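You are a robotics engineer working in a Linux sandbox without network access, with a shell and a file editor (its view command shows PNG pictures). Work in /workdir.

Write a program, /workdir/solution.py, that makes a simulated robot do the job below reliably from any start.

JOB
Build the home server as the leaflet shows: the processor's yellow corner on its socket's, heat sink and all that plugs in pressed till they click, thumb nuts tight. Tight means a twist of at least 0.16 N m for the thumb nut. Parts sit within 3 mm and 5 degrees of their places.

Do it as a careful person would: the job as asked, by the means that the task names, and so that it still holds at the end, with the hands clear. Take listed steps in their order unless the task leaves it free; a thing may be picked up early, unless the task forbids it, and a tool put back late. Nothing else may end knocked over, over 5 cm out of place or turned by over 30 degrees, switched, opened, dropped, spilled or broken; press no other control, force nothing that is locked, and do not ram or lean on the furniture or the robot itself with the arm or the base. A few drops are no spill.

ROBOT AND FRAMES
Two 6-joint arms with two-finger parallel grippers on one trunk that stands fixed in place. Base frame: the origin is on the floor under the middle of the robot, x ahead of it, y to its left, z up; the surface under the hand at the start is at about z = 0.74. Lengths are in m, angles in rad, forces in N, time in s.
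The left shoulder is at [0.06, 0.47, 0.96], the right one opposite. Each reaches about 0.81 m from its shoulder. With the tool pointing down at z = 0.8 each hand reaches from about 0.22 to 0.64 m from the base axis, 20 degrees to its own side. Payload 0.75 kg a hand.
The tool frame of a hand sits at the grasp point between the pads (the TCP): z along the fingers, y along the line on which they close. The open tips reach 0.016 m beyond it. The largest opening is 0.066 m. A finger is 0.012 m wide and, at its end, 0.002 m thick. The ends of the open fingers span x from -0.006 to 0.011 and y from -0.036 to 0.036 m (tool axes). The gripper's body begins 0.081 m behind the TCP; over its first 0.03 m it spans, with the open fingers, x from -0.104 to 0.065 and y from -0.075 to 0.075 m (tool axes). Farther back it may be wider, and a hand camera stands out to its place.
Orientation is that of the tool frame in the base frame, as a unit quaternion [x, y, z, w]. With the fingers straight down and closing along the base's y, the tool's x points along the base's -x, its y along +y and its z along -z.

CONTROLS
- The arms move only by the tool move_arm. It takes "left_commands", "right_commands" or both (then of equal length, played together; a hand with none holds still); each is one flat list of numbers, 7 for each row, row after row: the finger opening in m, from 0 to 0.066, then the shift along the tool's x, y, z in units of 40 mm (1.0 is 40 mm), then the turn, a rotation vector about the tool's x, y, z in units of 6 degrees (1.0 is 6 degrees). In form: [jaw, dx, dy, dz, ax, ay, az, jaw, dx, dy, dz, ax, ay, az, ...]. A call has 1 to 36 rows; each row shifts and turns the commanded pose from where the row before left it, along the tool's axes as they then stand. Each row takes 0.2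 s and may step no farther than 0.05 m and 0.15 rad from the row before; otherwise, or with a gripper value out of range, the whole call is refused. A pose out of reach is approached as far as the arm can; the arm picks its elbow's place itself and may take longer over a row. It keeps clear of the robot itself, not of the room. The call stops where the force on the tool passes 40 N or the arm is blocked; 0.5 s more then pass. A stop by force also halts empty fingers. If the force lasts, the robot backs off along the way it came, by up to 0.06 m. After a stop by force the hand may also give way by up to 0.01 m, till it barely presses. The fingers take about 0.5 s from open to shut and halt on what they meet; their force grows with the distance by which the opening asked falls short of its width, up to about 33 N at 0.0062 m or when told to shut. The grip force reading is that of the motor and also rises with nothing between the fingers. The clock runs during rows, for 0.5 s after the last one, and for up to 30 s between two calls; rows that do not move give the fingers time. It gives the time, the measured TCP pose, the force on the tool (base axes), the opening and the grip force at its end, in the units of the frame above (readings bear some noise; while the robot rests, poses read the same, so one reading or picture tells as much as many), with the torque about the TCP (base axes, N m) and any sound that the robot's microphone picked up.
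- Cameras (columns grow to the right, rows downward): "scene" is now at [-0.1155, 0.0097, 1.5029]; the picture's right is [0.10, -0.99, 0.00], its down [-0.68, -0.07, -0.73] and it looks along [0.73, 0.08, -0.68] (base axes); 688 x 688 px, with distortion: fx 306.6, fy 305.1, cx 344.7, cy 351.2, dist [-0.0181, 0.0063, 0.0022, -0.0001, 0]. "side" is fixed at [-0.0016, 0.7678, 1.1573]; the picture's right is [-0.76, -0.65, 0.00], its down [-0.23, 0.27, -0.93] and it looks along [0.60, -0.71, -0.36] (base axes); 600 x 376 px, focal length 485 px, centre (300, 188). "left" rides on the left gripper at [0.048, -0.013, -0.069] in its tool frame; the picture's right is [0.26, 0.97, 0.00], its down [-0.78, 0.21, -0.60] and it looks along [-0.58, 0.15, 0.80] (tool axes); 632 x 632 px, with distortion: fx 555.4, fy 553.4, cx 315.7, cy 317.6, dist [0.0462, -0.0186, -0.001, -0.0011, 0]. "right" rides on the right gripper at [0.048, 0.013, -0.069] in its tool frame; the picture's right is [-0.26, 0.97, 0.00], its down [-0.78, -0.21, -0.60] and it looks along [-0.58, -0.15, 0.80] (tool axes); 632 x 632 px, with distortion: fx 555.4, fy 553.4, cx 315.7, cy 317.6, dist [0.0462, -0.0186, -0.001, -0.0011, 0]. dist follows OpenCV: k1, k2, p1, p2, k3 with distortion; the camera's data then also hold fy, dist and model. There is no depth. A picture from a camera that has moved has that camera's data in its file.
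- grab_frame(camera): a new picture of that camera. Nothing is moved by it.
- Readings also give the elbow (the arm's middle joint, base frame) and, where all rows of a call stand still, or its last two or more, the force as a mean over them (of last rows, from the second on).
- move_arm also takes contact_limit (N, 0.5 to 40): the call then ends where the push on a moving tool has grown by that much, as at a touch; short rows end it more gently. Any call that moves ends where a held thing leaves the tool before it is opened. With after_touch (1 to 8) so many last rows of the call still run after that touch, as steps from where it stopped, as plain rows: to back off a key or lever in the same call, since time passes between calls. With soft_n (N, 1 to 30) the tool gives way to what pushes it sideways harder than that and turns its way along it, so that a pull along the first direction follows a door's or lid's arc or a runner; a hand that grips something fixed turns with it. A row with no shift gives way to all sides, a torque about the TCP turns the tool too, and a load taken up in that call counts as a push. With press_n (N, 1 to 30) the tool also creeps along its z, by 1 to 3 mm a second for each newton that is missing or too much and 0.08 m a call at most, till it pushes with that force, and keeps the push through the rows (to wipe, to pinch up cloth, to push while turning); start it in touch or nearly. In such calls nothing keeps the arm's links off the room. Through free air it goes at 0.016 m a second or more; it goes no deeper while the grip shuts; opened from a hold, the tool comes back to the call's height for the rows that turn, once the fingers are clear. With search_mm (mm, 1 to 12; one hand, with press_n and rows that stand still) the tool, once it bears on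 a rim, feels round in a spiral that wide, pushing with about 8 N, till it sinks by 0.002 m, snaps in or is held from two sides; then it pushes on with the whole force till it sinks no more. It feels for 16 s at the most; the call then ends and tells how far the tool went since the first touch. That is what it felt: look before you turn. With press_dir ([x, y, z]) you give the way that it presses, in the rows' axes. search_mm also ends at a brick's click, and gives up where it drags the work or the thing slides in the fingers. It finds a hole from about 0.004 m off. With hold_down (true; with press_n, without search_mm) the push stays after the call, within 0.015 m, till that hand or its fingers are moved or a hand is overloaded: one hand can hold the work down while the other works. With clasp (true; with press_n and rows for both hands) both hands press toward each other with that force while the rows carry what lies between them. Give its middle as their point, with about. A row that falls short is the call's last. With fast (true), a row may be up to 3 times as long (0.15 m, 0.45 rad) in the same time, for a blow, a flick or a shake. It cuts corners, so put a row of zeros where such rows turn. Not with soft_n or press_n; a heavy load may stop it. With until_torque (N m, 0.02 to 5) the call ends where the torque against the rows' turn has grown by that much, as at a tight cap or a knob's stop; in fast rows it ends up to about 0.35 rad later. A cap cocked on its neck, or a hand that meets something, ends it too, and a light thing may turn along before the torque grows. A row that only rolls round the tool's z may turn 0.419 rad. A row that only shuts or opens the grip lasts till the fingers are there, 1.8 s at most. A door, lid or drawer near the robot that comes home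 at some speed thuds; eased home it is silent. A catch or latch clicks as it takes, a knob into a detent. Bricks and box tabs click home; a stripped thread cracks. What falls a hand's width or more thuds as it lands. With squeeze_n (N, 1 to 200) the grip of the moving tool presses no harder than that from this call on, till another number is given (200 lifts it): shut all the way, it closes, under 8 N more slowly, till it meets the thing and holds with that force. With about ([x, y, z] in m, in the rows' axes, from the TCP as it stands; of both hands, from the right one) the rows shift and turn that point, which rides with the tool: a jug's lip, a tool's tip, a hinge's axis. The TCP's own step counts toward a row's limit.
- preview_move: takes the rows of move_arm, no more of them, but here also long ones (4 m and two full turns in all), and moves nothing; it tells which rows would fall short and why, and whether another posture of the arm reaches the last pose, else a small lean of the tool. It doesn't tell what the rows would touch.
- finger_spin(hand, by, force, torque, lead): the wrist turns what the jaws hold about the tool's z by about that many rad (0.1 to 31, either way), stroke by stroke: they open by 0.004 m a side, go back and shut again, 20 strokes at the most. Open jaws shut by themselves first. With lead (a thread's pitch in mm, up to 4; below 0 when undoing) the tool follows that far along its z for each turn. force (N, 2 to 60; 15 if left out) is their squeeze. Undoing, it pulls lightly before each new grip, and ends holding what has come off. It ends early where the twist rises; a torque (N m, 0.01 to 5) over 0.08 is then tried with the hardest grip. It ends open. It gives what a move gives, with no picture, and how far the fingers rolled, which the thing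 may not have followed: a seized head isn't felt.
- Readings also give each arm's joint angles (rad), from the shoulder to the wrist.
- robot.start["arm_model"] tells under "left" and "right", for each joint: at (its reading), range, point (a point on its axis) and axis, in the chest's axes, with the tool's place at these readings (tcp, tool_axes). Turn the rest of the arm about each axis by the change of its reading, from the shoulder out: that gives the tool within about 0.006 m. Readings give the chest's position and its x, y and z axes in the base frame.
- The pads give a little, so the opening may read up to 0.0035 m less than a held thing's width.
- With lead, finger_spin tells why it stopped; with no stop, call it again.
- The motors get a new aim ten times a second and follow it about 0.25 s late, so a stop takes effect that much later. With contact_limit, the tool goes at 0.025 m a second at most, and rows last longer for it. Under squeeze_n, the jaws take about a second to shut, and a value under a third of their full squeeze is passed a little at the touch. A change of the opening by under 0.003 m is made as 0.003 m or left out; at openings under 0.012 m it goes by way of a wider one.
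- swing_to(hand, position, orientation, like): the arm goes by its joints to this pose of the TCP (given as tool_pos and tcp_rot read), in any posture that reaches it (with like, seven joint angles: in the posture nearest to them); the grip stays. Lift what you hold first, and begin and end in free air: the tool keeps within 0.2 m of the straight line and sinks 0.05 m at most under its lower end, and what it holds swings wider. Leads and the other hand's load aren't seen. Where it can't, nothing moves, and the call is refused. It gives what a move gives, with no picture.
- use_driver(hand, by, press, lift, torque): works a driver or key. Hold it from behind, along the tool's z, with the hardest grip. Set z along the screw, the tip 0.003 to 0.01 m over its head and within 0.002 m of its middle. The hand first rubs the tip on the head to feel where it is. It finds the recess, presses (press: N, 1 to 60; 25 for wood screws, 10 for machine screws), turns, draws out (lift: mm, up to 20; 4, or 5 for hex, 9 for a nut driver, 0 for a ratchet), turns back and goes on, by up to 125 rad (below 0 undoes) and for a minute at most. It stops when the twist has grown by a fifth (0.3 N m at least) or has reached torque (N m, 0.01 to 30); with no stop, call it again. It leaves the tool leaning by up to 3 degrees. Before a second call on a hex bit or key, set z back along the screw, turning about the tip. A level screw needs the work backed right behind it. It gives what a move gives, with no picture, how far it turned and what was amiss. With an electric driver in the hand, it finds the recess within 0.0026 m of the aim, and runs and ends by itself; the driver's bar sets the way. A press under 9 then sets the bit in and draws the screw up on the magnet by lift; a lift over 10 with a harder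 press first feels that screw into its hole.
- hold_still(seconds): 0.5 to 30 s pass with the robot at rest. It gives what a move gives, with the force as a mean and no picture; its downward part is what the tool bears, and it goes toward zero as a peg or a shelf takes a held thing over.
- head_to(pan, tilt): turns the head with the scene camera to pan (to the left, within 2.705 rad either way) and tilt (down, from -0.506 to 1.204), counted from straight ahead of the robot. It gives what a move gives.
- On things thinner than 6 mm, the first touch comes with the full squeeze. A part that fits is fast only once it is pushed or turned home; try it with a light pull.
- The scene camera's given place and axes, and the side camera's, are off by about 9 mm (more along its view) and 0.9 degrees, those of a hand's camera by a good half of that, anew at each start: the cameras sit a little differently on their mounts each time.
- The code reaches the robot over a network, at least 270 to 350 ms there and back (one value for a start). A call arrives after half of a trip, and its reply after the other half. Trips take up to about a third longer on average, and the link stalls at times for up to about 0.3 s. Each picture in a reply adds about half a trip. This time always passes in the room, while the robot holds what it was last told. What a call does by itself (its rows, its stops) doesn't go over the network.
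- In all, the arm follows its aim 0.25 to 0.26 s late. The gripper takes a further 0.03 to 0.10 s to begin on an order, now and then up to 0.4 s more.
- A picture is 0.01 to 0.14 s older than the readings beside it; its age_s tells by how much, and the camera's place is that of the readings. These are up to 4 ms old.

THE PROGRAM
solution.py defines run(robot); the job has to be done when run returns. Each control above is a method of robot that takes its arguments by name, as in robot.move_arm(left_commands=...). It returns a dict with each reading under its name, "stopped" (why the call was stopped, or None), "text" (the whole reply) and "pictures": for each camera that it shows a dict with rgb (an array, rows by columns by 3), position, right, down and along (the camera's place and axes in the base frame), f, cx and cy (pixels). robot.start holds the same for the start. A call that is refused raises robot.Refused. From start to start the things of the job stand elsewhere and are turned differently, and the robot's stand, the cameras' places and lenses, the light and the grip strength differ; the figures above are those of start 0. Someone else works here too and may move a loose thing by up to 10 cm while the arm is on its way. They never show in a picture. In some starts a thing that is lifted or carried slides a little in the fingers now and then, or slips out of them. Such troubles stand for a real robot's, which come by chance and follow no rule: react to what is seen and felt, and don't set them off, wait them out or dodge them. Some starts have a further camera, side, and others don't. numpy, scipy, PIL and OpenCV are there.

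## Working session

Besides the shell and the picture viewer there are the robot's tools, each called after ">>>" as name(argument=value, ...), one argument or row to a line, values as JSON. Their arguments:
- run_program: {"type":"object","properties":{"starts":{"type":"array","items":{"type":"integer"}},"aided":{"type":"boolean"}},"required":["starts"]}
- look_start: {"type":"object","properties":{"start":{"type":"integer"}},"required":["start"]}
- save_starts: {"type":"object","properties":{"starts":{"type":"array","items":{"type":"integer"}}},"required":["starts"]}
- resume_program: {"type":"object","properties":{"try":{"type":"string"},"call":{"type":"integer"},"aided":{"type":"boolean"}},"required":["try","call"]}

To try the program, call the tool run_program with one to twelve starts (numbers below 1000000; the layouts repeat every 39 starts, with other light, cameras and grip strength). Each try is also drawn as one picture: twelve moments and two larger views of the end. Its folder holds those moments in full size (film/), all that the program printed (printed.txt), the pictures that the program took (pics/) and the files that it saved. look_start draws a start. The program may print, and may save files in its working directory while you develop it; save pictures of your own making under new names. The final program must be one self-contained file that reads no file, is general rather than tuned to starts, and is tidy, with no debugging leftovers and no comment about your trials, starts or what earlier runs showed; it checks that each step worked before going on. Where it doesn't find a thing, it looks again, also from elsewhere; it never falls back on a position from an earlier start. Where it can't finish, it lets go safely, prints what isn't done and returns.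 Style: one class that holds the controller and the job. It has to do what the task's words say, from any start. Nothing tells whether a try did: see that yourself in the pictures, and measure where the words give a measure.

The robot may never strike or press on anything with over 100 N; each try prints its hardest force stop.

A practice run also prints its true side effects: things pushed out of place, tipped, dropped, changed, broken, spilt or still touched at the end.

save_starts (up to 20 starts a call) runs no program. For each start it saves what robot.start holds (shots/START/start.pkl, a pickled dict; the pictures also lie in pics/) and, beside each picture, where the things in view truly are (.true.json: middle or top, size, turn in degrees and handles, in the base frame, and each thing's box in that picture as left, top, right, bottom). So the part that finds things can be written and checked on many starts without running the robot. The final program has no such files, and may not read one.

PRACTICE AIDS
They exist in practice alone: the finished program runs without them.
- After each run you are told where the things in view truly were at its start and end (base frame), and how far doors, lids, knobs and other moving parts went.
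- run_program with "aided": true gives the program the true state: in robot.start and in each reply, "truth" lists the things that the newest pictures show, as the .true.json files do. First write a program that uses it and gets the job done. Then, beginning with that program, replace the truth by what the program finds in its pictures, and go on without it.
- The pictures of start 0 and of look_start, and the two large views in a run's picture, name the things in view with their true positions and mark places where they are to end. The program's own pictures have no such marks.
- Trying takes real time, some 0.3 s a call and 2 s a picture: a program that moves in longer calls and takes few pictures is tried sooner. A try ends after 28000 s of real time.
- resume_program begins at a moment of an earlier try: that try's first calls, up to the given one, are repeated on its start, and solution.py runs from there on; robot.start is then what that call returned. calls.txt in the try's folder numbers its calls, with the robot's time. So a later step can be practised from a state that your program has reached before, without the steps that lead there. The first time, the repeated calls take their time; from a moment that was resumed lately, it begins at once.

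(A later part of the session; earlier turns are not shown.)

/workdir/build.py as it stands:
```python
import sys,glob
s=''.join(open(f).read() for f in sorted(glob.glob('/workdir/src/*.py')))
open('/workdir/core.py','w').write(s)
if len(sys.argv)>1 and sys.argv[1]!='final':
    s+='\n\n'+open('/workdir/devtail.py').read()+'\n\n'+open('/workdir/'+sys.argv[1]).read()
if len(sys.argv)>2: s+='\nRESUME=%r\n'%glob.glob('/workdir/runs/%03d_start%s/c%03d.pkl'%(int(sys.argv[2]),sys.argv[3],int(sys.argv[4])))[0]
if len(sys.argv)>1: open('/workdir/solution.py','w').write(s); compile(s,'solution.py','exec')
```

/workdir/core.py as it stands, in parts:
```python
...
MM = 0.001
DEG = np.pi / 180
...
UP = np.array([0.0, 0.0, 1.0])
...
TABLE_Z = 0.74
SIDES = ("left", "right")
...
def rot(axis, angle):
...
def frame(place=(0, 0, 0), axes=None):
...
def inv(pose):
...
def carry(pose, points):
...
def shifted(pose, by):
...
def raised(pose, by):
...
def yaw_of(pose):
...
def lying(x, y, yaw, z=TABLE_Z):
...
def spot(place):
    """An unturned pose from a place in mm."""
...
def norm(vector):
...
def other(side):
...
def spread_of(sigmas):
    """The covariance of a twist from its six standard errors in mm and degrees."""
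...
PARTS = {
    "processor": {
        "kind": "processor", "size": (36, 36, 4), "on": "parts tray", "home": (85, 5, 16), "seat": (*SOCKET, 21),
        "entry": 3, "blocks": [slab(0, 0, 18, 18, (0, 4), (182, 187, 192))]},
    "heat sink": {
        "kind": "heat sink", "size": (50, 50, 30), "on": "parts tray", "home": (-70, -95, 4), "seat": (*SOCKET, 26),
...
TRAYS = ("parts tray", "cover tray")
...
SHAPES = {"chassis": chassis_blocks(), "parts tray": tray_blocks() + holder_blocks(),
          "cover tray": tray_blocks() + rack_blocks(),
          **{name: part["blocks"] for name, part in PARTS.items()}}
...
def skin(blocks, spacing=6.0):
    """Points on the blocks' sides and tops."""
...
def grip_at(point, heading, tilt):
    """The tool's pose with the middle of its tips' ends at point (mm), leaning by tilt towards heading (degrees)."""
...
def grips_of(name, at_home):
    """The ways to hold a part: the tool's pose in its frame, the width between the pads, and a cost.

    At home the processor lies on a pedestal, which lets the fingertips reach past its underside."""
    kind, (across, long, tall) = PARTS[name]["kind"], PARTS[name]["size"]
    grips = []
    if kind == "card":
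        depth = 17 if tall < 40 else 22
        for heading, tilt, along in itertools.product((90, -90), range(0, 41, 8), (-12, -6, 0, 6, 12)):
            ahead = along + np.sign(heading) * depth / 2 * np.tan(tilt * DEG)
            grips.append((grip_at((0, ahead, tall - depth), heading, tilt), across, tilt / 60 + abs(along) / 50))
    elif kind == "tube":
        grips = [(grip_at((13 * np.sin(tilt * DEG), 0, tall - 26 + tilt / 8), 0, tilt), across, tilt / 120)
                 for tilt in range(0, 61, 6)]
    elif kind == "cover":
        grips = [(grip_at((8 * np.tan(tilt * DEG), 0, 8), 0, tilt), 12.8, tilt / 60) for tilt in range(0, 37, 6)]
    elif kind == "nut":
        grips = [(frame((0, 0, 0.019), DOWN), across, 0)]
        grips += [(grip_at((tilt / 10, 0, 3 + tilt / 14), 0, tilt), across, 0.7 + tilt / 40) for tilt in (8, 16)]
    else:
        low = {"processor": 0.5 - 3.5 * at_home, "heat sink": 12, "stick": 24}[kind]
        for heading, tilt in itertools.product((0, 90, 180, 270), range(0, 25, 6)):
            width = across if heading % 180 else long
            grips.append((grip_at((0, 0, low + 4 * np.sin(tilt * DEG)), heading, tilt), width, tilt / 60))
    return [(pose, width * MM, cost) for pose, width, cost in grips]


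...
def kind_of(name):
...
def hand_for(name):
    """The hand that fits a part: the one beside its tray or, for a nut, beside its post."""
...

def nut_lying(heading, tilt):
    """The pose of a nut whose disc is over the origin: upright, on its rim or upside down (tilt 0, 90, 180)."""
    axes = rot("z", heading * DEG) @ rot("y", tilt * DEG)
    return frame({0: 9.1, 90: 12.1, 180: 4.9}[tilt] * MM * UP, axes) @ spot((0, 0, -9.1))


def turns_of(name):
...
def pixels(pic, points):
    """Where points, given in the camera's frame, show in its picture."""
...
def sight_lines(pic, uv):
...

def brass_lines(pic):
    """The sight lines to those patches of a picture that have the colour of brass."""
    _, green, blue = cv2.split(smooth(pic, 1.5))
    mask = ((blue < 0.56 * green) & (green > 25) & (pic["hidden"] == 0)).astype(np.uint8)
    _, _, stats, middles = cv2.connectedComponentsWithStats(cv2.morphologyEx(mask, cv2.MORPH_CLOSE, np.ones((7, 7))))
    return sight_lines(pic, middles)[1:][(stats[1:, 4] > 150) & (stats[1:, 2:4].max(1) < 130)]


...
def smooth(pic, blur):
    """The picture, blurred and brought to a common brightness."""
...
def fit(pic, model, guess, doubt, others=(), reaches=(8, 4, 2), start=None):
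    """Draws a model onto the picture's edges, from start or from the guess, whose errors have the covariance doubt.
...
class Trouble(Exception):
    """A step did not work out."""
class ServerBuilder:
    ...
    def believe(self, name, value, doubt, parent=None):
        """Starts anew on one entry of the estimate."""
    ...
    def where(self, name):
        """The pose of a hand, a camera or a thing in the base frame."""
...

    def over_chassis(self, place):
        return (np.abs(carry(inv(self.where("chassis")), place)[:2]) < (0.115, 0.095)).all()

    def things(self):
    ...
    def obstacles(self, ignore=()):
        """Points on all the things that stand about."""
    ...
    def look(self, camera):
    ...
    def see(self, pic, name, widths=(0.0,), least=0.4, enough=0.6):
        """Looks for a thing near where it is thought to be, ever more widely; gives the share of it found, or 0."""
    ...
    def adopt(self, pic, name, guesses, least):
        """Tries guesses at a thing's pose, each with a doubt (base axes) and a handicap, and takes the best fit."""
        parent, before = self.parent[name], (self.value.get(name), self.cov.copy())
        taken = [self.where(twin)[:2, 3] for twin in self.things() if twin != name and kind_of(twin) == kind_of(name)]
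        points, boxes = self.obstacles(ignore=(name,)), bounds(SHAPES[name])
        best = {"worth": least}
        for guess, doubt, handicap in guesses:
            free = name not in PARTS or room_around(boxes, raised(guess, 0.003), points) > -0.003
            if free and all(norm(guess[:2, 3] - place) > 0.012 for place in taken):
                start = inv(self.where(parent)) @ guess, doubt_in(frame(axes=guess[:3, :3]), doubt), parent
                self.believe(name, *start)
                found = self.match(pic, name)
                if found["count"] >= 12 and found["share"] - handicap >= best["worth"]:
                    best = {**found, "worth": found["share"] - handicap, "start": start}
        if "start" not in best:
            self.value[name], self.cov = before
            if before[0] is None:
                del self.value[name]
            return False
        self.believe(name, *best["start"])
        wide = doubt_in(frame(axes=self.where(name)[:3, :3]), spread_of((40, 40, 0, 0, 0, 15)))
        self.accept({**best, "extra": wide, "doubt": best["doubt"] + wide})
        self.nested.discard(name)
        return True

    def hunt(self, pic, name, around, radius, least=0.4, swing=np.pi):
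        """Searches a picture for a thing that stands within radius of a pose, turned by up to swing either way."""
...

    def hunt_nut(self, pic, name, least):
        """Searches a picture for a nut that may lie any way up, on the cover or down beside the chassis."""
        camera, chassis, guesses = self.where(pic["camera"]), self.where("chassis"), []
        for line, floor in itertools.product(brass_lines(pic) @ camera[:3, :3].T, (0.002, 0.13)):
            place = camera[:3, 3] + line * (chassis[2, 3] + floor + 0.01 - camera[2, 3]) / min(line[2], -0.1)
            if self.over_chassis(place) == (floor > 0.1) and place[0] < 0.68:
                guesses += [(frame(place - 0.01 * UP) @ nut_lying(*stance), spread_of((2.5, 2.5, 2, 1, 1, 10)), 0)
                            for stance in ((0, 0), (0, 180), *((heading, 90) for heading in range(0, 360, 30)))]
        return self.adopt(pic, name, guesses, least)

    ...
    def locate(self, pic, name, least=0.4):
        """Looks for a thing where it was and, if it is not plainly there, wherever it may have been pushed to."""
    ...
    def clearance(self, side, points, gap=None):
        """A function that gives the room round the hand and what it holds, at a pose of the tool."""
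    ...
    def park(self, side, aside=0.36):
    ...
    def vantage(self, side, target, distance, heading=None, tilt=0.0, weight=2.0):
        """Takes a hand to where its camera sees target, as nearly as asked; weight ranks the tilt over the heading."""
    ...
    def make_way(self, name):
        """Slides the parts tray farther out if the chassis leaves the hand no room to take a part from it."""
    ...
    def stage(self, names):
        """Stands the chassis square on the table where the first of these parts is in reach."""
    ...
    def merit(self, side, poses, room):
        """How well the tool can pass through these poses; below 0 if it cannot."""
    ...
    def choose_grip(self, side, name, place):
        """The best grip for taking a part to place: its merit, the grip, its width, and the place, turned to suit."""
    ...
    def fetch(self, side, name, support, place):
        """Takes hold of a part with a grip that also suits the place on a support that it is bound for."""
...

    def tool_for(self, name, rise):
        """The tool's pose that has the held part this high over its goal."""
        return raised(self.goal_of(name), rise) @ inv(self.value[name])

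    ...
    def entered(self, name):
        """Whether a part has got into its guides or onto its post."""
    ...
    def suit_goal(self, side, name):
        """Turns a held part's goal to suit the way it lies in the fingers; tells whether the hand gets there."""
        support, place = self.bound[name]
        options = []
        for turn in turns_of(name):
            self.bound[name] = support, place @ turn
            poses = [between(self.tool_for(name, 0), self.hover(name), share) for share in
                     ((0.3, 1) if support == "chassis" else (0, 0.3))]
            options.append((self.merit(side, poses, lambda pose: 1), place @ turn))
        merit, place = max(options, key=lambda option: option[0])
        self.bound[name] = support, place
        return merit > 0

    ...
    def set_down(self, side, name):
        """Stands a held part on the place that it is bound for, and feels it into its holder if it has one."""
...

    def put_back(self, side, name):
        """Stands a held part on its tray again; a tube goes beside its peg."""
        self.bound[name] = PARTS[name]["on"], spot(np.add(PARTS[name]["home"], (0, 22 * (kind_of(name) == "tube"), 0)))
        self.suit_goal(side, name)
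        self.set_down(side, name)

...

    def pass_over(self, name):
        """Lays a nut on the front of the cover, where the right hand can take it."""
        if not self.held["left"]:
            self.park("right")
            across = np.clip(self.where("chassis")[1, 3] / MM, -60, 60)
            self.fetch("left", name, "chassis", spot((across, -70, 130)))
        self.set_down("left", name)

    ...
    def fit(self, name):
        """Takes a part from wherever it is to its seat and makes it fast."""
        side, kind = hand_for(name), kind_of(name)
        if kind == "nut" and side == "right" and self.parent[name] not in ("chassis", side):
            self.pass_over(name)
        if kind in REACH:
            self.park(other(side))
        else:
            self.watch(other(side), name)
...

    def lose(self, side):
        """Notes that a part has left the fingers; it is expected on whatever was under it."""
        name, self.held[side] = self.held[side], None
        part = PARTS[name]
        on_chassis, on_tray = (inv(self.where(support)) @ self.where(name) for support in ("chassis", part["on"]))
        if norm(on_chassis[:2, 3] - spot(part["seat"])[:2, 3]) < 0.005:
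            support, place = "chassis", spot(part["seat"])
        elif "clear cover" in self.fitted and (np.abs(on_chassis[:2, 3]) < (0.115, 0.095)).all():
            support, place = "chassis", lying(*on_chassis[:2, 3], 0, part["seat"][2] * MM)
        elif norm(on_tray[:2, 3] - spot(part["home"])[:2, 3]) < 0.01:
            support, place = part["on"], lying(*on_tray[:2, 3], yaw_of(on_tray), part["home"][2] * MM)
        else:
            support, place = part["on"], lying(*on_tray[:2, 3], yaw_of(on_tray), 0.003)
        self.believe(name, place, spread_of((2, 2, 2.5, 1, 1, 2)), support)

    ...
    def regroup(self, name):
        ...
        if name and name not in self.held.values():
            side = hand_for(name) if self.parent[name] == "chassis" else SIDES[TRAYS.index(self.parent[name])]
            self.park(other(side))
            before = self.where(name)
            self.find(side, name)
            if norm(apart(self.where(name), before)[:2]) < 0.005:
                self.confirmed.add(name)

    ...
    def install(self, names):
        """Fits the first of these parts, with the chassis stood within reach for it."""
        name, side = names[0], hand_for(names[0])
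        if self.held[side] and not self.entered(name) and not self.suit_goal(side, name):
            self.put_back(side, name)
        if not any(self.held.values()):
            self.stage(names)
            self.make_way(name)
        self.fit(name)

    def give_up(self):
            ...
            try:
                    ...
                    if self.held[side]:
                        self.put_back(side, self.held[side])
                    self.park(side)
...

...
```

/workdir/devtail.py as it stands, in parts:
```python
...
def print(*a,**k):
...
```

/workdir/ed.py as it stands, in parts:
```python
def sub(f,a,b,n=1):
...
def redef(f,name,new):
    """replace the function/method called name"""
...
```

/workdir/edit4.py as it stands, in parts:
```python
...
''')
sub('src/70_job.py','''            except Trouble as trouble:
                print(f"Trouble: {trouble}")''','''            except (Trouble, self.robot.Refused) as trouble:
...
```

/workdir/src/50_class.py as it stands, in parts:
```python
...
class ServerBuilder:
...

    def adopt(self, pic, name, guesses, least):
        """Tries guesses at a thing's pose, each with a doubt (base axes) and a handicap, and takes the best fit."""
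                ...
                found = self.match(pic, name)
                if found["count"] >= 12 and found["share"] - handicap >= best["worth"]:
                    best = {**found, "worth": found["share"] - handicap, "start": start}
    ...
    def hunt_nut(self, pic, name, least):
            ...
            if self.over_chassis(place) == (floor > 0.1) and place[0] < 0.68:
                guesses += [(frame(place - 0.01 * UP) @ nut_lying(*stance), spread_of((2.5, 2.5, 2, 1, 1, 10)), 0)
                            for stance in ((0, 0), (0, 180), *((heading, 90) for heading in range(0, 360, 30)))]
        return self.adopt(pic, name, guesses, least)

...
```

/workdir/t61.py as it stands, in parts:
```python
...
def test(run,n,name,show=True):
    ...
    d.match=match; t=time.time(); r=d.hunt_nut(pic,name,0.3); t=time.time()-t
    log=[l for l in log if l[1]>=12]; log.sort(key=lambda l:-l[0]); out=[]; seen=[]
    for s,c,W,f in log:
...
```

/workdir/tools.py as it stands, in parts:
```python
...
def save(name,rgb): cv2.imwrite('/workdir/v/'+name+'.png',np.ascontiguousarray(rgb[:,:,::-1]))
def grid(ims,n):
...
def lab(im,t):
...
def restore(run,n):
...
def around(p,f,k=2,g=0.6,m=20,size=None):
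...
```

View /workdir/v/a.png

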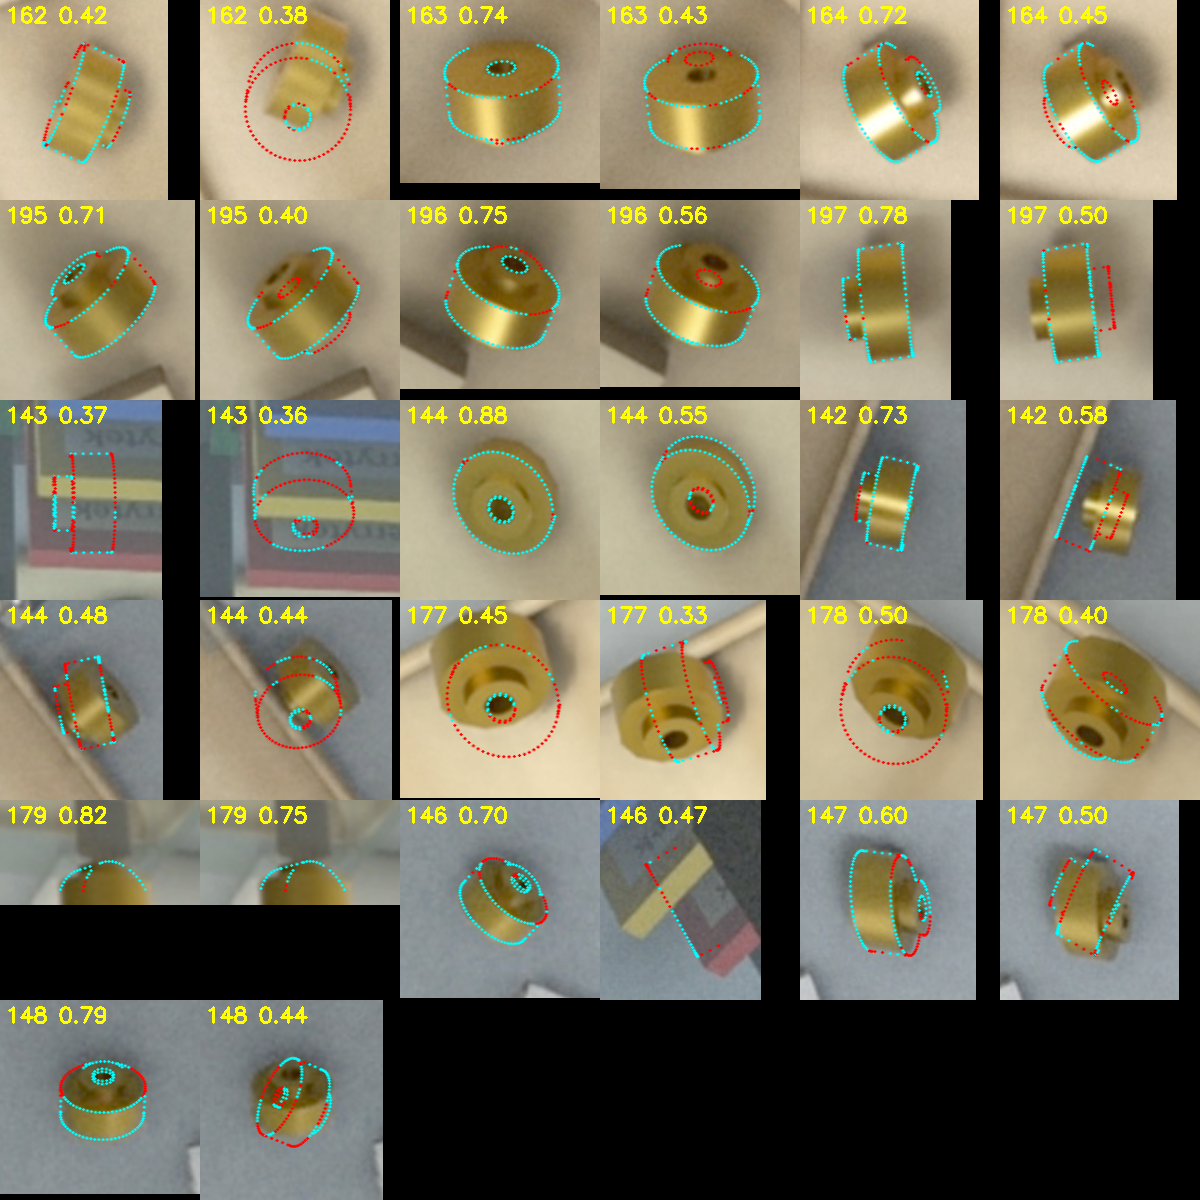

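```bash
cd /workdir && python3 - <<'E'
from ed import *
redef('m','nut_lying','''
def nut_stances():
    """The ways in which a nut may lie over a spot: its pose, and by how many degrees it may lean from that."""
    ways = [(0, 0, 9.1, 1), (0, 180, 4.9, 1)]
    ways += [(heading, tilt, 12, lean) for heading in range(0, 360, 30) for tilt, lean in ((90, 1), (60, 9), (120, 9))]
    return [(frame(height * MM * UP, rot("z", heading * DEG) @ rot("y", tilt * DEG)) @ spot((0, 0, -9.1)), lean)
            for heading, tilt, height, lean in ways]
''')
sub('c','''                guesses += [(frame(place - 0.01 * UP) @ nut_lying(*stance), spread_of((2.5, 2.5, 2, 1, 1, 10)), 0)
                            for stance in ((0, 0), (0, 180), *((heading, 90) for heading in range(0, 360, 30)))]
        return self.adopt(pic, name, guesses, least)''','''                guesses += [(shifted(pose, place - 0.01 * UP), spread_of((2.5, 2.5, 2, lean, lean, 10)), lean / 100)
                            for pose, lean in nut_stances()]
        return self.adopt(pic, name, guesses, least, 45)''')
sub('c','def adopt(self, pic, name, guesses, least):','def adopt(self, pic, name, guesses, least, fewest=12):')
sub('c','''                if found["count"] >= 12 and found["share"] - handicap''','''                if found["count"] >= fewest and found["share"] - handicap''')
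E
python3 build.py; sed -i 's/l\[1\]>=12/l[1]>=45/' t61.py; python3 t61.py
```

```text
(45, 234) 162 6.5s 0.44 c45 t89 h-135 (373 263 753) | 0.38 c59 t179 h147 (381 259 750) | 0.38 c59 t142 h16 (371 261 752)
(45, 234) 163 9.9s 0.74 c77 t90 h-135 (374 265 750) | 0.51 c64 t105 h44 (374 265 755) | 0.51 c81 t114 h-40 (651 813 753)
(45, 234) 164 13.4s 0.72 c82 t90 h-135 (372 262 754) | 0.46 c70 t127 h-87 (372 263 753) | 0.45 c54 t90 h46 (372 261 753)
(45, 250) 195 7.7s 0.72 c82 t90 h15 (415 196 755) | 0.49 c70 t146 h69 (414 195 751) | 0.45 c70 t131 h-53 (412 194 755)
(45, 250) 196 8.3s 0.77 c81 t90 h14 (414 196 758) | 0.57 c61 t91 h-165 (416 198 754) | 0.46 c72 t132 h54 (417 198 753)
(45, 250) 197 11.3s 0.79 c62 t90 h14 (414 196 756) | 0.50 c65 t90 h-165 (414 195 755) | 0.43 c56 t126 h-26 (412 194 754)
(45, 242) 143 11.1s 0.73 c107 t49 h84 (457 22 887) | 0.65 c63 t133 h-97 (456 20 882) | 0.50 c76 t117 h108 (457 24 885)
(45, 242) 144 7.1s 0.88 c111 t180 h3 (437 -190 749) | 0.63 c100 t147 h-109 (434 -192 755) | 0.63 c100 t133 h-56 (439 -193 757)
(45, 245) 142 7.3s 0.75 c77 t90 h100 (568 -138 750) | 0.59 c56 t90 h-91 (562 -147 753) | 0.45 c47 t66 h9 (570 -140 754)
(45, 245) 144 5.6s 0.51 c69 t60 h12 (574 -142 757) | 0.50 c51 t63 h-67 (566 -143 754) | 0.48 c77 t130 h15 (566 -145 755)
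(42, 212) 177 4.9s 0.86 c112 t145 h179 (306 224 755) | 0.45 c56 t180 h28 (313 223 749) | 0.39 c47 t119 h-109 (304 225 756)
(42, 212) 178 10.3s 0.85 c90 t145 h179 (307 225 754) | 0.63 c64 t138 h-90 (428 465 749) | 0.50 c72 t180 h51 (314 226 750)
(42, 212) 179 10.6s 0.89 c120 t144 h-180 (305 224 755) | 0.55 c66 t180 h-116 (310 220 749) | 0.49 c60 t45 h-17 (306 223 756)
(40, 156) 146 17.1s 0.70 c118 t90 h-14 (637 -82 752) | 0.70 c76 t58 h89 (452 16 884) | 0.56 c45 t131 h-88 (448 5 877)
(40, 156) 147 18.1s 0.72 c104 t50 h89 (456 12 886) | 0.65 c57 t132 h-91 (456 10 880) | 0.61 c72 t90 h-14 (638 -82 753)
(40, 156) 148 6.9s 0.79 c134 t88 h-12 (638 -81 750) | 0.62 c99 t134 h-64 (636 -81 751) | 0.51 c81 t116 h119 (636 -82 754)
```

View /workdir/v/a.png

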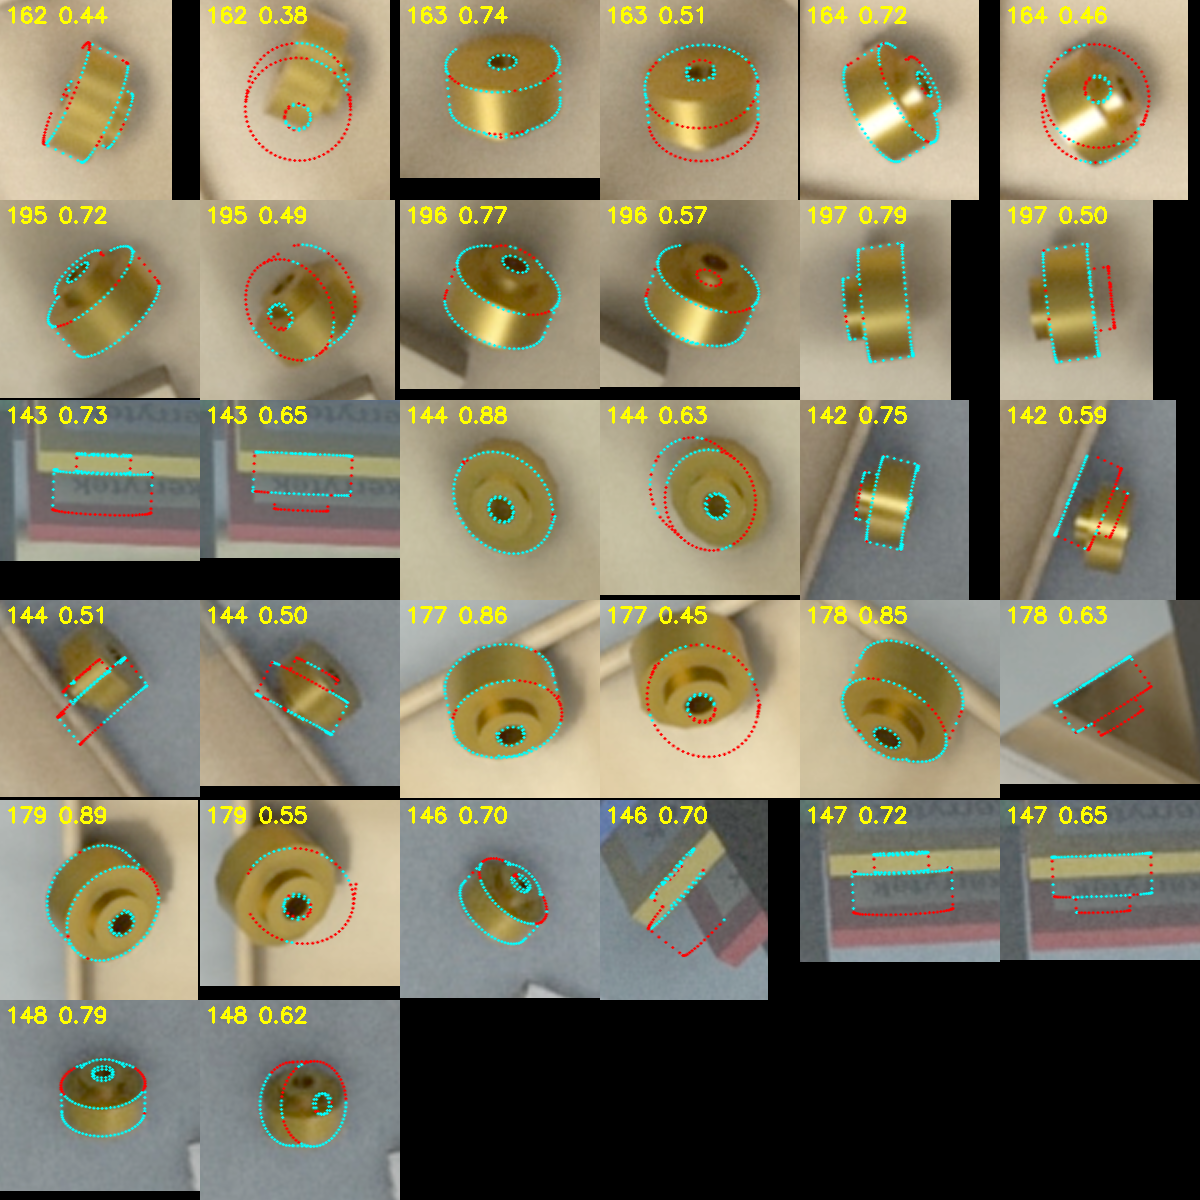

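```bash
cd /workdir && python3 - <<'E'
from ed import *
redef('v','brass_lines','''
def brass_mask(pic):
    """Is 1 where a hand's picture has the colour of brass."""
    _, green, blue = cv2.split(smooth(pic, 1.5))
    mask = (blue < 0.56 * green) & (green > 25) & (pic["hidden"] == 0)
    return cv2.morphologyEx(mask.astype(np.uint8), cv2.MORPH_CLOSE, np.ones((11, 11)))


def likeness(pic, mask, points):
    """How well (0 to 1) the hull of points, given in the camera's frame, coincides with a patch of a mask."""
    hull = cv2.convexHull(pixels(pic, points).astype(np.int32))
    inside = cv2.fillConvexPoly(np.zeros_like(mask), hull, 1)
    fringe = cv2.dilate(inside, np.ones((15, 15))) - inside
    return min((mask & inside).sum() / (cv2.contourArea(hull) + (mask & fringe).sum() + 1), 1)
''')
sub('c','def adopt(self, pic, name, guesses, least, fewest=12):','def adopt(self, pic, name, guesses, least, judge=lambda found: found["share"]):')
sub('c','''                if found["count"] >= fewest and found["share"] - handicap >= best["worth"]:
                    best = {**found, "worth": found["share"] - handicap, "start": start}''',
'''                if found["count"] >= 12 and judge(found) - handicap >= best["worth"]:
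                    best = {**found, "worth": judge(found) - handicap, "start": start}''')
redef('c','hunt_nut','''
    def hunt_nut(self, pic, name):
        """Searches a picture's brassy patches for a nut, any way up, on the cover or down beside the chassis."""
        def judge(found):
            return (found["share"] + likeness(pic, mask, carry(found["pose"], points))) / 2

        mask, points, camera = brass_mask(pic), skin(SHAPES[name], 3), self.where(pic["camera"])
        _, _, stats, middles = cv2.connectedComponentsWithStats(mask)
        lines = sight_lines(pic, middles[:len(stats)])[(stats[:, 4] > 250) & (stats[:, 2:4].max(1) < 130)]
        guesses = []
        for line, floor in itertools.product(lines @ camera[:3, :3].T, self.where("chassis")[2, 3] + [0.002, 0.13]):
            place = camera[:3, 3] + line * (floor + 0.01 - camera[2, 3]) / min(line[2], -0.1)
            if self.over_chassis(place) == (floor > TABLE_Z + 0.1) and place[0] < 0.68:
                guesses += [(shifted(pose, place - 0.01 * UP), spread_of((2.5, 2.5, 2, lean, lean, 10)), lean / 200)
                            for pose, lean in nut_stances()]
        return self.adopt(pic, name, guesses, 0.62, judge)
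''')
sub('c','middles[:len(stats)]','middles')
E
python3 build.py; cat > t61.py <<'E'
from tools import *
import re,sys,time
import core
from core import *
def test(run,n,name,show=True):
    d,pic,T=restore(run,n); log=[]
    m=d.match; mask=brass_mask(pic); P=skin(SHAPES[name],3)
    def match(p,nm,extra=0.0):
        g=d.where(nm); f=m(p,nm,extra); W=d.where(p['camera'])@f['pose']; L=likeness(p,mask,carry(f['pose'],P)); log.append(((f['share']+L)/2,f['count'],W,f,L)); return f
    sup=d.parent[name]; d.locate(pic,sup,0.3) if sup not in SIDES else None
    d.match=match; t=time.time(); r=d.hunt_nut(pic,name); t=time.time()-t
    log=[l for l in log if l[1]>=12]; log.sort(key=lambda l:-l[0]); out=[]; seen=[]
    for s,c,W,f,L in log:
        if all(W[:3,2]@V[:3,2]<0.9 or norm(W[:3,3]-V[:3,3])>0.02 for V in seen):
            seen.append(W); out.append((s,c,W,f,L))
    print(run,n,r,'%.0fs'%t,' | '.join('%.2f L%.2f t%.0f h%.0f (%.0f %.0f %.0f)'%(s,L,np.arccos(np.clip(W[2,2],-1,1))/DEG,np.arctan2(W[1,2],W[0,2])/DEG,*carry(W,(0,0,0.0091))*1e3) for s,c,W,f,L in out[:3]),flush=True)
    return [lab(around(pic,f,size=200),'%d %.2f'%(n,s)) for s,c,W,f,L in out[:2]]
def job(a): return test(*a)
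if __name__=='__main__':
    import multiprocessing as mp
    J=[(run,n,name+' thumb nut') for run,ns,name in (((45,234),(162,163,164),'far right'),((45,250),(195,196,197),'near right'),((45,242),(143,144),'far right'),((45,245),(142,144),'far right'),((42,212),(177,178,179),'near left'),((40,156),(146,147,148),'far right')) for n in ns]
    ims=sum(mp.Pool(4).map(job,J),[])
    save('a',grid(ims,6))
E
nproc; OMP_NUM_THREADS=1 python3 t61.py | sort
```

```text
2
(40, 156) 146 True 19s 0.74 L0.77 t89 h-15 (639 -82 749) | 0.62 L0.78 t137 h130 (638 -82 751) | 0.62 L0.68 t143 h-66 (636 -82 751)
(40, 156) 147 True 17s 0.65 L0.69 t90 h-14 (638 -82 753) | 0.59 L0.75 t108 h149 (635 -82 754) | 0.54 L0.53 t129 h31 (637 -81 751)
(40, 156) 148 True 12s 0.80 L0.80 t88 h-12 (638 -81 750) | 0.67 L0.73 t135 h-68 (636 -81 751) | 0.63 L0.82 t70 h-123 (636 -81 751)
(42, 212) 177 True 17s 0.91 L0.96 t145 h179 (306 224 755) | 0.65 L0.91 t124 h-16 (305 225 754) | 0.63 L0.89 t49 h-10 (307 225 756)
(42, 212) 178 True 32s 0.92 L0.99 t145 h179 (307 225 754) | 0.68 L0.94 t70 h-170 (306 225 754) | 0.63 L0.92 t111 h10 (305 225 756)
(42, 212) 179 True 30s 0.91 L0.92 t144 h-180 (305 224 755) | 0.69 L0.88 t45 h-17 (306 223 756) | 0.63 L0.86 t44 h76 (305 224 756)
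(45, 234) 162 True 19s 0.69 L0.90 t93 h-133 (372 264 756) | 0.54 L0.70 t108 h41 (374 266 756) | 0.53 L0.74 t90 h-102 (371 265 753)
(45, 234) 163 True 34s 0.87 L0.99 t90 h-135 (374 265 750) | 0.69 L0.87 t105 h44 (374 265 755) | 0.60 L0.91 t42 h50 (373 264 755)
(45, 234) 164 True 34s 0.83 L0.94 t89 h-134 (372 260 752) | 0.64 L0.84 t90 h46 (372 261 753) | 0.60 L0.86 t127 h22 (372 261 752)
(45, 242) 143 False 0s 
(45, 242) 144 True 20s 0.92 L0.97 t180 h3 (437 -190 749) | 0.77 L0.96 t20 h-47 (434 -187 758) | 0.69 L0.97 t30 h-113 (435 -186 758)
(45, 245) 142 True 15s 0.74 L0.74 t90 h100 (568 -138 750) | 0.52 L0.62 t73 h-67 (565 -143 752) | 0.52 L0.66 t91 h-104 (569 -142 754)
(45, 245) 144 False 15s 0.64 L0.77 t63 h-67 (566 -143 754) | 0.56 L0.73 t127 h103 (568 -139 754) | 0.55 L0.66 t90 h68 (565 -139 753)
(45, 250) 195 True 18s 0.83 L0.93 t90 h15 (415 196 755) | 0.66 L0.91 t47 h28 (415 196 755) | 0.65 L0.91 t90 h-165 (416 196 754)
(45, 250) 196 True 22s 0.85 L0.93 t89 h14 (414 196 758) | 0.74 L0.91 t91 h-165 (416 198 754) | 0.69 L0.92 t132 h54 (417 198 753)
(45, 250) 197 True 31s 0.84 L0.90 t90 h14 (414 196 756) | 0.59 L0.69 t90 h-165 (414 195 755) | 0.52 L0.60 t126 h-26 (412 194 754)
```

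```bash
cd /workdir && cat > t62.py <<'E'
from tools import *
import core
from core import *
d,pic,T=restore((45,250),195); name='near right thumb nut'
print(d.where('chassis')[:3,3], d.where('parts tray')[:3,3], d.where('cover tray')[:3,3])
pts=None
def grip(t): return spot((0,0,9.1))@frame(axes=rot('y',t*DEG))@grip_at((0,0,-5.5),0,0)
for side,spots in (('left',((0,-75),(-60,-75),(-95,0),(-95,-50))),('right',((0,-75),(60,-75),(95,0),(95,-50)))):
  for cy in (-0.06,0.0,0.08):
    d.value['chassis']=lying(0.365,cy,-np.pi/2,0.74)
    for tr,s in zip(TRAYS,(1,-1)): d.value[tr]=lying(0.46,cy+s*0.29,-np.pi/2,0.74)
    room=d.clearance(side,d.obstacles(ignore=(name,)),0.033)
    for sp in spots:
        P=d.where('chassis')@spot((*sp,130)); row=[]
        for t in (60,70,80,90,-60,-70,-80):
            best=max((d.merit(side,[raised(P@frame(axes=rot('z',h*DEG))@grip(t),r) for r in (0,0.005,0.022)],room),h) for h in range(0,360,30))
            row.append('%d:%.1f@%d'%(t,*best))
        print(side,cy,sp,' '.join(row),flush=True)
E
python3 t62.py
```

```text
[0.36643712 0.01232552 0.74108119] [0.44649014 0.27637217 0.74196045] [ 0.42011867 -0.30110718  0.74173288]
left -0.06 (0, -75) 60:-1.2@270 70:-5.2@270 80:-5.2@240 90:-5.6@270 -60:0.7@90 -70:0.2@60 -80:-2.2@60
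left -0.06 (-60, -75) 60:-1.2@270 70:-3.0@150 80:-4.3@120 90:-4.4@150 -60:0.7@90 -70:-1.0@120 -80:-2.2@120
left -0.06 (-95, 0) 60:-1.2@180 70:-1.9@180 80:-2.9@150 90:-3.1@150 -60:0.7@90 -70:0.7@330 -80:-2.2@330
left -0.06 (-95, -50) 60:-1.2@180 70:-2.4@150 80:-2.9@150 90:-3.5@150 -60:0.2@0 -70:0.7@300 -80:-2.1@90
left 0.0 (0, -75) 60:-1.2@270 70:-5.2@270 80:-5.3@270 90:-5.6@270 -60:0.7@90 -70:0.5@120 -80:-2.2@120
left 0.0 (-60, -75) 60:-1.2@270 70:-3.0@150 80:-4.3@120 90:-4.4@150 -60:0.7@90 -70:-1.0@120 -80:-2.2@120
left 0.0 (-95, 0) 60:-1.2@180 70:-1.9@180 80:-2.6@180 90:-3.1@150 -60:0.7@90 -70:0.7@330 -80:-1.1@0
left 0.0 (-95, -50) 60:-1.2@180 70:-1.9@180 80:-2.9@150 90:-3.5@150 -60:0.3@0 -70:0.8@300 -80:-2.1@90
left 0.08 (0, -75) 60:-1.2@270 70:-5.2@270 80:-5.3@270 90:-5.1@300 -60:0.7@90 -70:0.7@120 -80:-2.2@120
left 0.08 (-60, -75) 60:-1.2@270 70:-2.7@180 80:-4.3@330 90:-4.4@150 -60:0.7@90 -70:0.0@0 -80:-2.2@120
left 0.08 (-95, 0) 60:-1.2@180 70:-1.9@180 80:-2.6@180 90:-2.2@180 -60:0.6@0 -70:0.7@330 -80:-1.1@0
left 0.08 (-95, -50) 60:-1.2@180 70:-1.9@180 80:-2.6@180 90:-2.2@180 -60:0.5@0 -70:0.8@300 -80:-1.1@0
right -0.06 (0, -75) 60:-1.2@270 70:-5.2@270 80:-5.2@240 90:-5.6@240 -60:0.7@90 -70:0.7@60 -80:-2.2@60
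right -0.06 (60, -75) 60:-1.2@270 70:-2.7@0 80:-4.3@60 90:-4.4@30 -60:0.7@90 -70:-0.0@180 -80:-2.2@60
right -0.06 (95, 0) 60:-1.2@0 70:-1.9@0 80:-2.6@0 90:-2.2@0 -60:0.6@90 -70:0.7@210 -80:-1.1@180
right -0.06 (95, -50) 60:-1.2@0 70:-1.9@0 80:-2.6@0 90:-2.2@0 -60:0.4@180 -70:0.8@240 -80:-1.1@180
right 0.0 (0, -75) 60:-1.2@270 70:-5.2@270 80:-5.3@270 90:-5.6@270 -60:0.7@90 -70:0.5@60 -80:-2.2@60
right 0.0 (60, -75) 60:-1.2@270 70:-3.0@30 80:-4.3@60 90:-4.4@30 -60:0.7@90 -70:-1.0@60 -80:-2.2@60
right 0.0 (95, 0) 60:-1.2@0 70:-1.9@0 80:-2.6@0 90:-3.1@30 -60:0.7@90 -70:0.7@210 -80:-1.1@180
right 0.0 (95, -50) 60:-1.2@0 70:-1.9@0 80:-2.9@30 90:-3.5@30 -60:0.3@180 -70:0.7@240 -80:-2.1@90
right 0.08 (0, -75) 60:-1.2@270 70:-5.2@270 80:-5.3@270 90:-5.5@270 -60:0.7@90 -70:0.3@120 -80:-2.2@120
right 0.08 (60, -75) 60:-1.2@270 70:-3.0@30 80:-4.3@60 90:-4.4@30 -60:0.7@90 -70:-1.0@90 -80:-2.3@90
right 0.08 (95, 0) 60:-1.2@0 70:-1.9@0 80:-2.9@30 90:-3.1@30 -60:0.7@90 -70:0.7@210 -80:-2.2@210
right 0.08 (95, -50) 60:-1.2@0 70:-2.4@30 80:-2.9@30 90:-3.5@30 -60:0.2@180 -70:0.7@240 -80:-2.1@90
```

```bash
cd /workdir && python3 - <<'E'
from ed import *
S,J='src/55_stage.py','src/70_job.py'
sub('c','0.62, judge)','0.68, judge)')
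redef('m','nut_stances','''
def nut_lying(heading, tilt):
    """The pose of a nut that lies with its disc over the origin, tilted from upright towards heading (degrees)."""
    height = {0: 9.1, 180: 4.9}.get(tilt, 12.1) * MM
    return frame(height * UP, rot("z", heading * DEG) @ rot("y", tilt * DEG)) @ spot((0, 0, -9.1))
''')
sub('c','''                guesses += [(shifted(pose, place - 0.01 * UP), spread_of((2.5, 2.5, 2, lean, lean, 10)), lean / 200)
                            for pose, lean in nut_stances()]''','''                guesses += [(shifted(nut_lying(heading, tilt), place - 0.01 * UP),
                             spread_of((2.5, 2.5, 2, lean, lean, 10)), lean / 200)
                            for tilt, lean in ((0, 1), (60, 9), (90, 1), (120, 9), (180, 1))
                            for heading in range(0, 360, 30 if tilt % 180 else 360)]''')
sub('m','''for tilt in (8, 16)]
''','''for tilt in (8, 16)]
        grips += [(spot((0, 0, 9.1)) @ frame(axes=rot("y", tilt * DEG)) @ grip_at((0, 0, -depth), 0, 0), across, 3)
                  for tilt in range(-170, 181, 10) for depth in [5.5 if abs(tilt) < 135 else 2] if not at_home]
''')
sub('m','''    At home the processor lies on a pedestal, which lets the fingertips reach past its underside."""''',
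'''    At home the processor lies on a pedestal, which lets the fingertips reach past its underside.
    Away from home a nut may lie any way up, and if need be it is held at any slant."""''')
sub('c','''    def over_chassis(self, place):
        return (np.abs(carry(inv(self.where("chassis")), place)[:2]) < (0.115, 0.095)).all()
''','''    def support_at(self, place):
        """The chassis for a place over it, or else the tray on that side."""
        if (np.abs(carry(inv(self.where("chassis")), place)[:2]) < (0.115, 0.095)).all():
            return "chassis"
        return TRAYS[int(place[1] < self.where("chassis")[1, 3])]
''')
sub('c','''            if self.over_chassis(place) == (floor''','''            if (self.support_at(place) == "chassis") == (floor''')
sub('c','''        parent, before = self.parent[name], (self.value.get(name), self.cov.copy())
''','''        before = self.value.get(name), self.parent[name], self.cov.copy()
''')
sub('c','''                start = inv(self.where(parent)) @ guess''','''                parent = self.support_at(guess[:3, 3]) if name in PARTS else None
                start = inv(self.where(parent)) @ guess''')
sub('c','''            self.value[name], self.cov = before''','''            self.value[name], self.parent[name], self.cov = before''')
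redef(S,'find','''
    def look_for(self, side, name, place, turn=0, tilt=0):
        """Looks for a thing from over a place, and tells whether it was found; a nut's stance shows best aslant."""
        support, kind, outward = self.parent[name], kind_of(name), place - self.chain[side]["point"][1]
        distance, least = {"chassis": (0.33, 0.4), "cover": (0.38, 0.62)}.get(kind, (0.27, 0.4))
        heading, tilt = np.arctan2(outward[1], outward[0]) + turn * DEG, 20 if kind == "nut" else tilt
        if not self.vantage(side, place + 0.02 * UP, distance, heading, tilt * DEG):
            return False
        pic, doubts = self.look(side), [spread_of((s, s, 0, 0, 0, s / 2)) for s in (0.5, 6)]
        if support:
            self.locate(pic, support, 0.3)
        if kind == "nut":
            return (self.entered(name) and self.see(pic, name, doubts[:1], 0.5)) or self.hunt_nut(pic, name)
        share = self.see(pic, name, doubts, least)
        return share > 0.65 or self.hunt(pic, name, self.where(name), 0.14, max(share + 0.1, 0.5)) or share > 0

    def find(self, side, name):
        """Looks for a thing from above, and from other sides if need be, till it is found."""
        place = self.where(name)[:3, 3]
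        if not any(self.look_for(side, name, place, *view) for view in ((0, 0), (60, 10), (-60, 10))):
            raise Trouble(f"the {name} is not to be found")

    def hand_at(self, name, place):
        """The hand that is to take a part from a place: the one that fits it or, for a far nut, the nearer one."""
        side = hand_for(name)
        own, others = (norm((place - self.chain[hand]["point"][1])[:2]) for hand in (side, other(side)))
        return other(side) if kind_of(name) == "nut" and own > max(others, 0.58) else side

    def track_down(self, name):
        """Finds a part anew; a nut may have rolled anywhere on the table."""
        sweep = [np.array([x, y, TABLE_Z]) for y in (0.15, -0.15, 0.35, -0.35) for x in (0.33, 0.55)]
        for place in (self.where(name)[:3, 3], *sweep) if kind_of(name) == "nut" else ():
            self.park(other(self.hand_at(name, place)))
            if self.look_for(self.hand_at(name, place), name, place):
                break
        side = self.hand_at(name, self.where(name)[:3, 3])
        self.park(other(side))
        self.find(side, name)
''')
redef('p','put_back','''
    def rest_for(self, name):
        """A support, and a place on it, to put a part by: its own place on its tray, a tube beside its peg.

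        A nut goes on the front of the cover, where both hands reach it."""
        if kind_of(name) == "nut":
            return "chassis", spot((np.clip(self.where("chassis")[1, 3] / MM, -60, 60), -70, 130))
        return PARTS[name]["on"], spot(np.add(PARTS[name]["home"], (0, 22 * (kind_of(name) == "tube"), 0)))

    def put_by(self, side, name):
        """Frees a hand of the part that it holds."""
        if self.bound_for_seat(name):
            self.bound[name] = self.rest_for(name)
            self.suit_goal(side, name)
        self.set_down(side, name)
''')
sub('p','''    def tool_for(self, name, rise):''','''    def bound_for_seat(self, name):
        support, place = self.bound[name]
        return support == "chassis" and norm((place - spot(PARTS[name]["seat"]))[:2, 3]) < 0.005

    def tool_for(self, name, rise):''')
sub('p','''((0.3, 1) if support == "chassis" else (0, 0.3))]''','''((0.3, 1) if self.bound_for_seat(name) else (0, 0.3))]''')
redef(J,'pass_over','''
    def serve(self, name):
        """Gets a nut upright and within reach of the hand that fits it, if need be by way of lying on its rim."""
        for _ in range(5):
            side, toppled = self.hand_at(name, self.where(name)[:3, 3]), self.where(name)[2, 2] < 0.9
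            if side == hand_for(name) and not toppled:
                return
            support, upright = self.rest_for(name)
            place = max((upright, upright @ nut_lying(90, 90))[:1 + toppled],
                        key=lambda place: min(self.choose_grip(side, name, self.where(support) @ place)[0], 0))
            self.park(other(side))
            self.fetch(side, name, support, place)
            self.set_down(side, name)
            if toppled:
                self.track_down(name)
        raise Trouble(f"the {name} cannot be stood upright")
''')
sub(J,'''        if kind == "nut" and side == "right" and self.parent[name] not in ("chassis", side):
            self.pass_over(name)
''','''        if kind == "nut" and not self.held[side]:
            self.serve(name)
''')
redef(J,'lose','''
    def lose(self, side):
        """Notes that a part has left the fingers; it is expected on whatever was under it."""
        name, self.held[side] = self.held[side], None
        part, support = PARTS[name], self.support_at(self.where(name)[:3, 3])
        pose = inv(self.where(support)) @ self.where(name)
        floor = 3 if support != "chassis" else 130 if "clear cover" in self.fitted else 20
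        if support == part["on"] and norm((pose - spot(part["home"]))[:2, 3]) < 0.01:
            floor = part["home"][2]
        place = lying(*pose[:2, 3], yaw_of(pose), floor * MM)
        if support == "chassis" and norm((pose - spot(part["seat"]))[:2, 3]) < 0.005:
            place = spot(part["seat"])
        self.believe(name, place, spread_of((2, 2, 2.5, 1, 1, 2)), support)
''')
sub(J,'''            side = hand_for(name) if self.parent[name] == "chassis" else SIDES[TRAYS.index(self.parent[name])]
            self.park(other(side))
            before = self.where(name)
            self.find(side, name)
''','''            before = self.where(name)
            self.track_down(name)
''')
sub(J,'''        name, side = names[0], hand_for(names[0])
        if self.held[side] and not self.entered(name) and not self.suit_goal(side, name):
            self.put_back(side, name)
        if not any(self.held.values()):
            self.stage(names)
            self.make_way(name)
        self.fit(name)''','''        for side, load in self.held.items():
            if load and not (self.bound_for_seat(load) and (self.entered(load) or self.suit_goal(side, load))):
                self.put_by(side, load)
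        if not any(self.held.values()):
            self.stage(names)
            self.make_way(names[0])
        self.fit(names[0])''')
sub(J,'self.put_back(side, self.held[side])','self.put_by(side, self.held[side])')
E
python3 build.py; grep -n "put_back\|pass_over" src/*.py; awk 'length>120' src/*.py
cat > t63.py <<'E'
from tools import *
import core,time
from core import *
for run,n,name in (((45,234),163,'far right'),((45,250),196,'near right'),((45,242),144,'far right'),((45,245),142,'far right'),((42,212),177,'near left'),((40,156),148,'far right')):
    name+=' thumb nut'; d,pic,T=restore(run,n); d.hunt_nut(pic,name); W=d.where(name)
    print(run,d.parent[name],np.round(W[:3,3],3),'tilt %.0f'%(np.arccos(W[2,2])/DEG))
    for k in range(3):
        side=d.hand_at(name,d.where(name)[:3,3]); sup,up=d.rest_for(name); res=[]
        for place in (up,up@nut_lying(90,90)):
            t=time.time(); m,g,w,goal=d.choose_grip(side,name,d.where(sup)@place)
            res.append((min(m,0),place,goal))
            print('   ',side,'merit %.2f take tilt %.0f put tilt %.0f  %.0fs'%(m,np.arccos(-(d.where(name)@g)[2,2])/DEG,np.arccos(-(goal@g)[2,2])/DEG,time.time()-t),flush=True)
        b=max(res,key=lambda r:r[0]); d.believe(name,inv(d.where(sup))@b[2],spread_of([1]*6),sup)
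        if b[1] is up: break
E
python3 t63.py
```

```text
(45, 234) parts tray [0.379 0.271 0.753] tilt 90
    left merit -1.15 take tilt 20 put tilt 70  7s
    left merit 0.91 take tilt 0 put tilt 0  7s
    right merit -1.36 take tilt 10 put tilt 80  4s
    right merit 1.23 take tilt 0 put tilt 0  3s
    right merit -1.36 take tilt 10 put tilt 80  4s
    right merit 1.23 take tilt 0 put tilt 0  3s
(45, 250) parts tray [0.407 0.195 0.756] tilt 90
    left merit -1.11 take tilt 30 put tilt 60  7s
    left merit 0.86 take tilt 20 put tilt 20  6s
    right merit 0.72 take tilt 20 put tilt 70  5s
    right merit 1.23 take tilt 0 put tilt 0  6s
(45, 242) cover tray [ 0.435 -0.19   0.758] tilt 180
    right merit -9.00 take tilt 180 put tilt 0  5s
    right merit -1.42 take tilt 10 put tilt 80  7s
    right merit -1.36 take tilt 10 put tilt 80  4s
    right merit 1.22 take tilt 0 put tilt 0  3s
    right merit -1.36 take tilt 10 put tilt 80  4s
    right merit 1.22 take tilt 0 put tilt 0  4s
(45, 245) cover tray [ 0.568 -0.146  0.753] tilt 90
    right merit -4.67 take tilt 30 put tilt 90  3s
    right merit -1.43 take tilt 20 put tilt 20  3s
    right merit -1.36 take tilt 10 put tilt 80  4s
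    right merit 1.23 take tilt 0 put tilt 0  4s
    right merit -1.36 take tilt 10 put tilt 80  4s
    right merit 1.23 take tilt 0 put tilt 0  4s
(42, 212) parts tray [0.311 0.224 0.762] tilt 145
    left merit -9.00 take tilt 145 put tilt 0  7s
    left merit -1.16 take tilt 17 put tilt 60  7s
    left merit 0.71 take tilt 20 put tilt 70  5s
    left merit 1.22 take tilt 0 put tilt 0  4s
(40, 156) cover tray [ 0.626 -0.079  0.752] tilt 90
    right merit -9.00 take tilt 90 put tilt 0  3s
    right merit -2.51 take tilt 36 put tilt 20  3s
    right merit -1.36 take tilt 10 put tilt 80  4s
    right merit 1.23 take tilt 0 put tilt 0  3s
    right merit -1.36 take tilt 10 put tilt 80  4s
    right merit 1.23 take tilt 0 put tilt 0  4s
```

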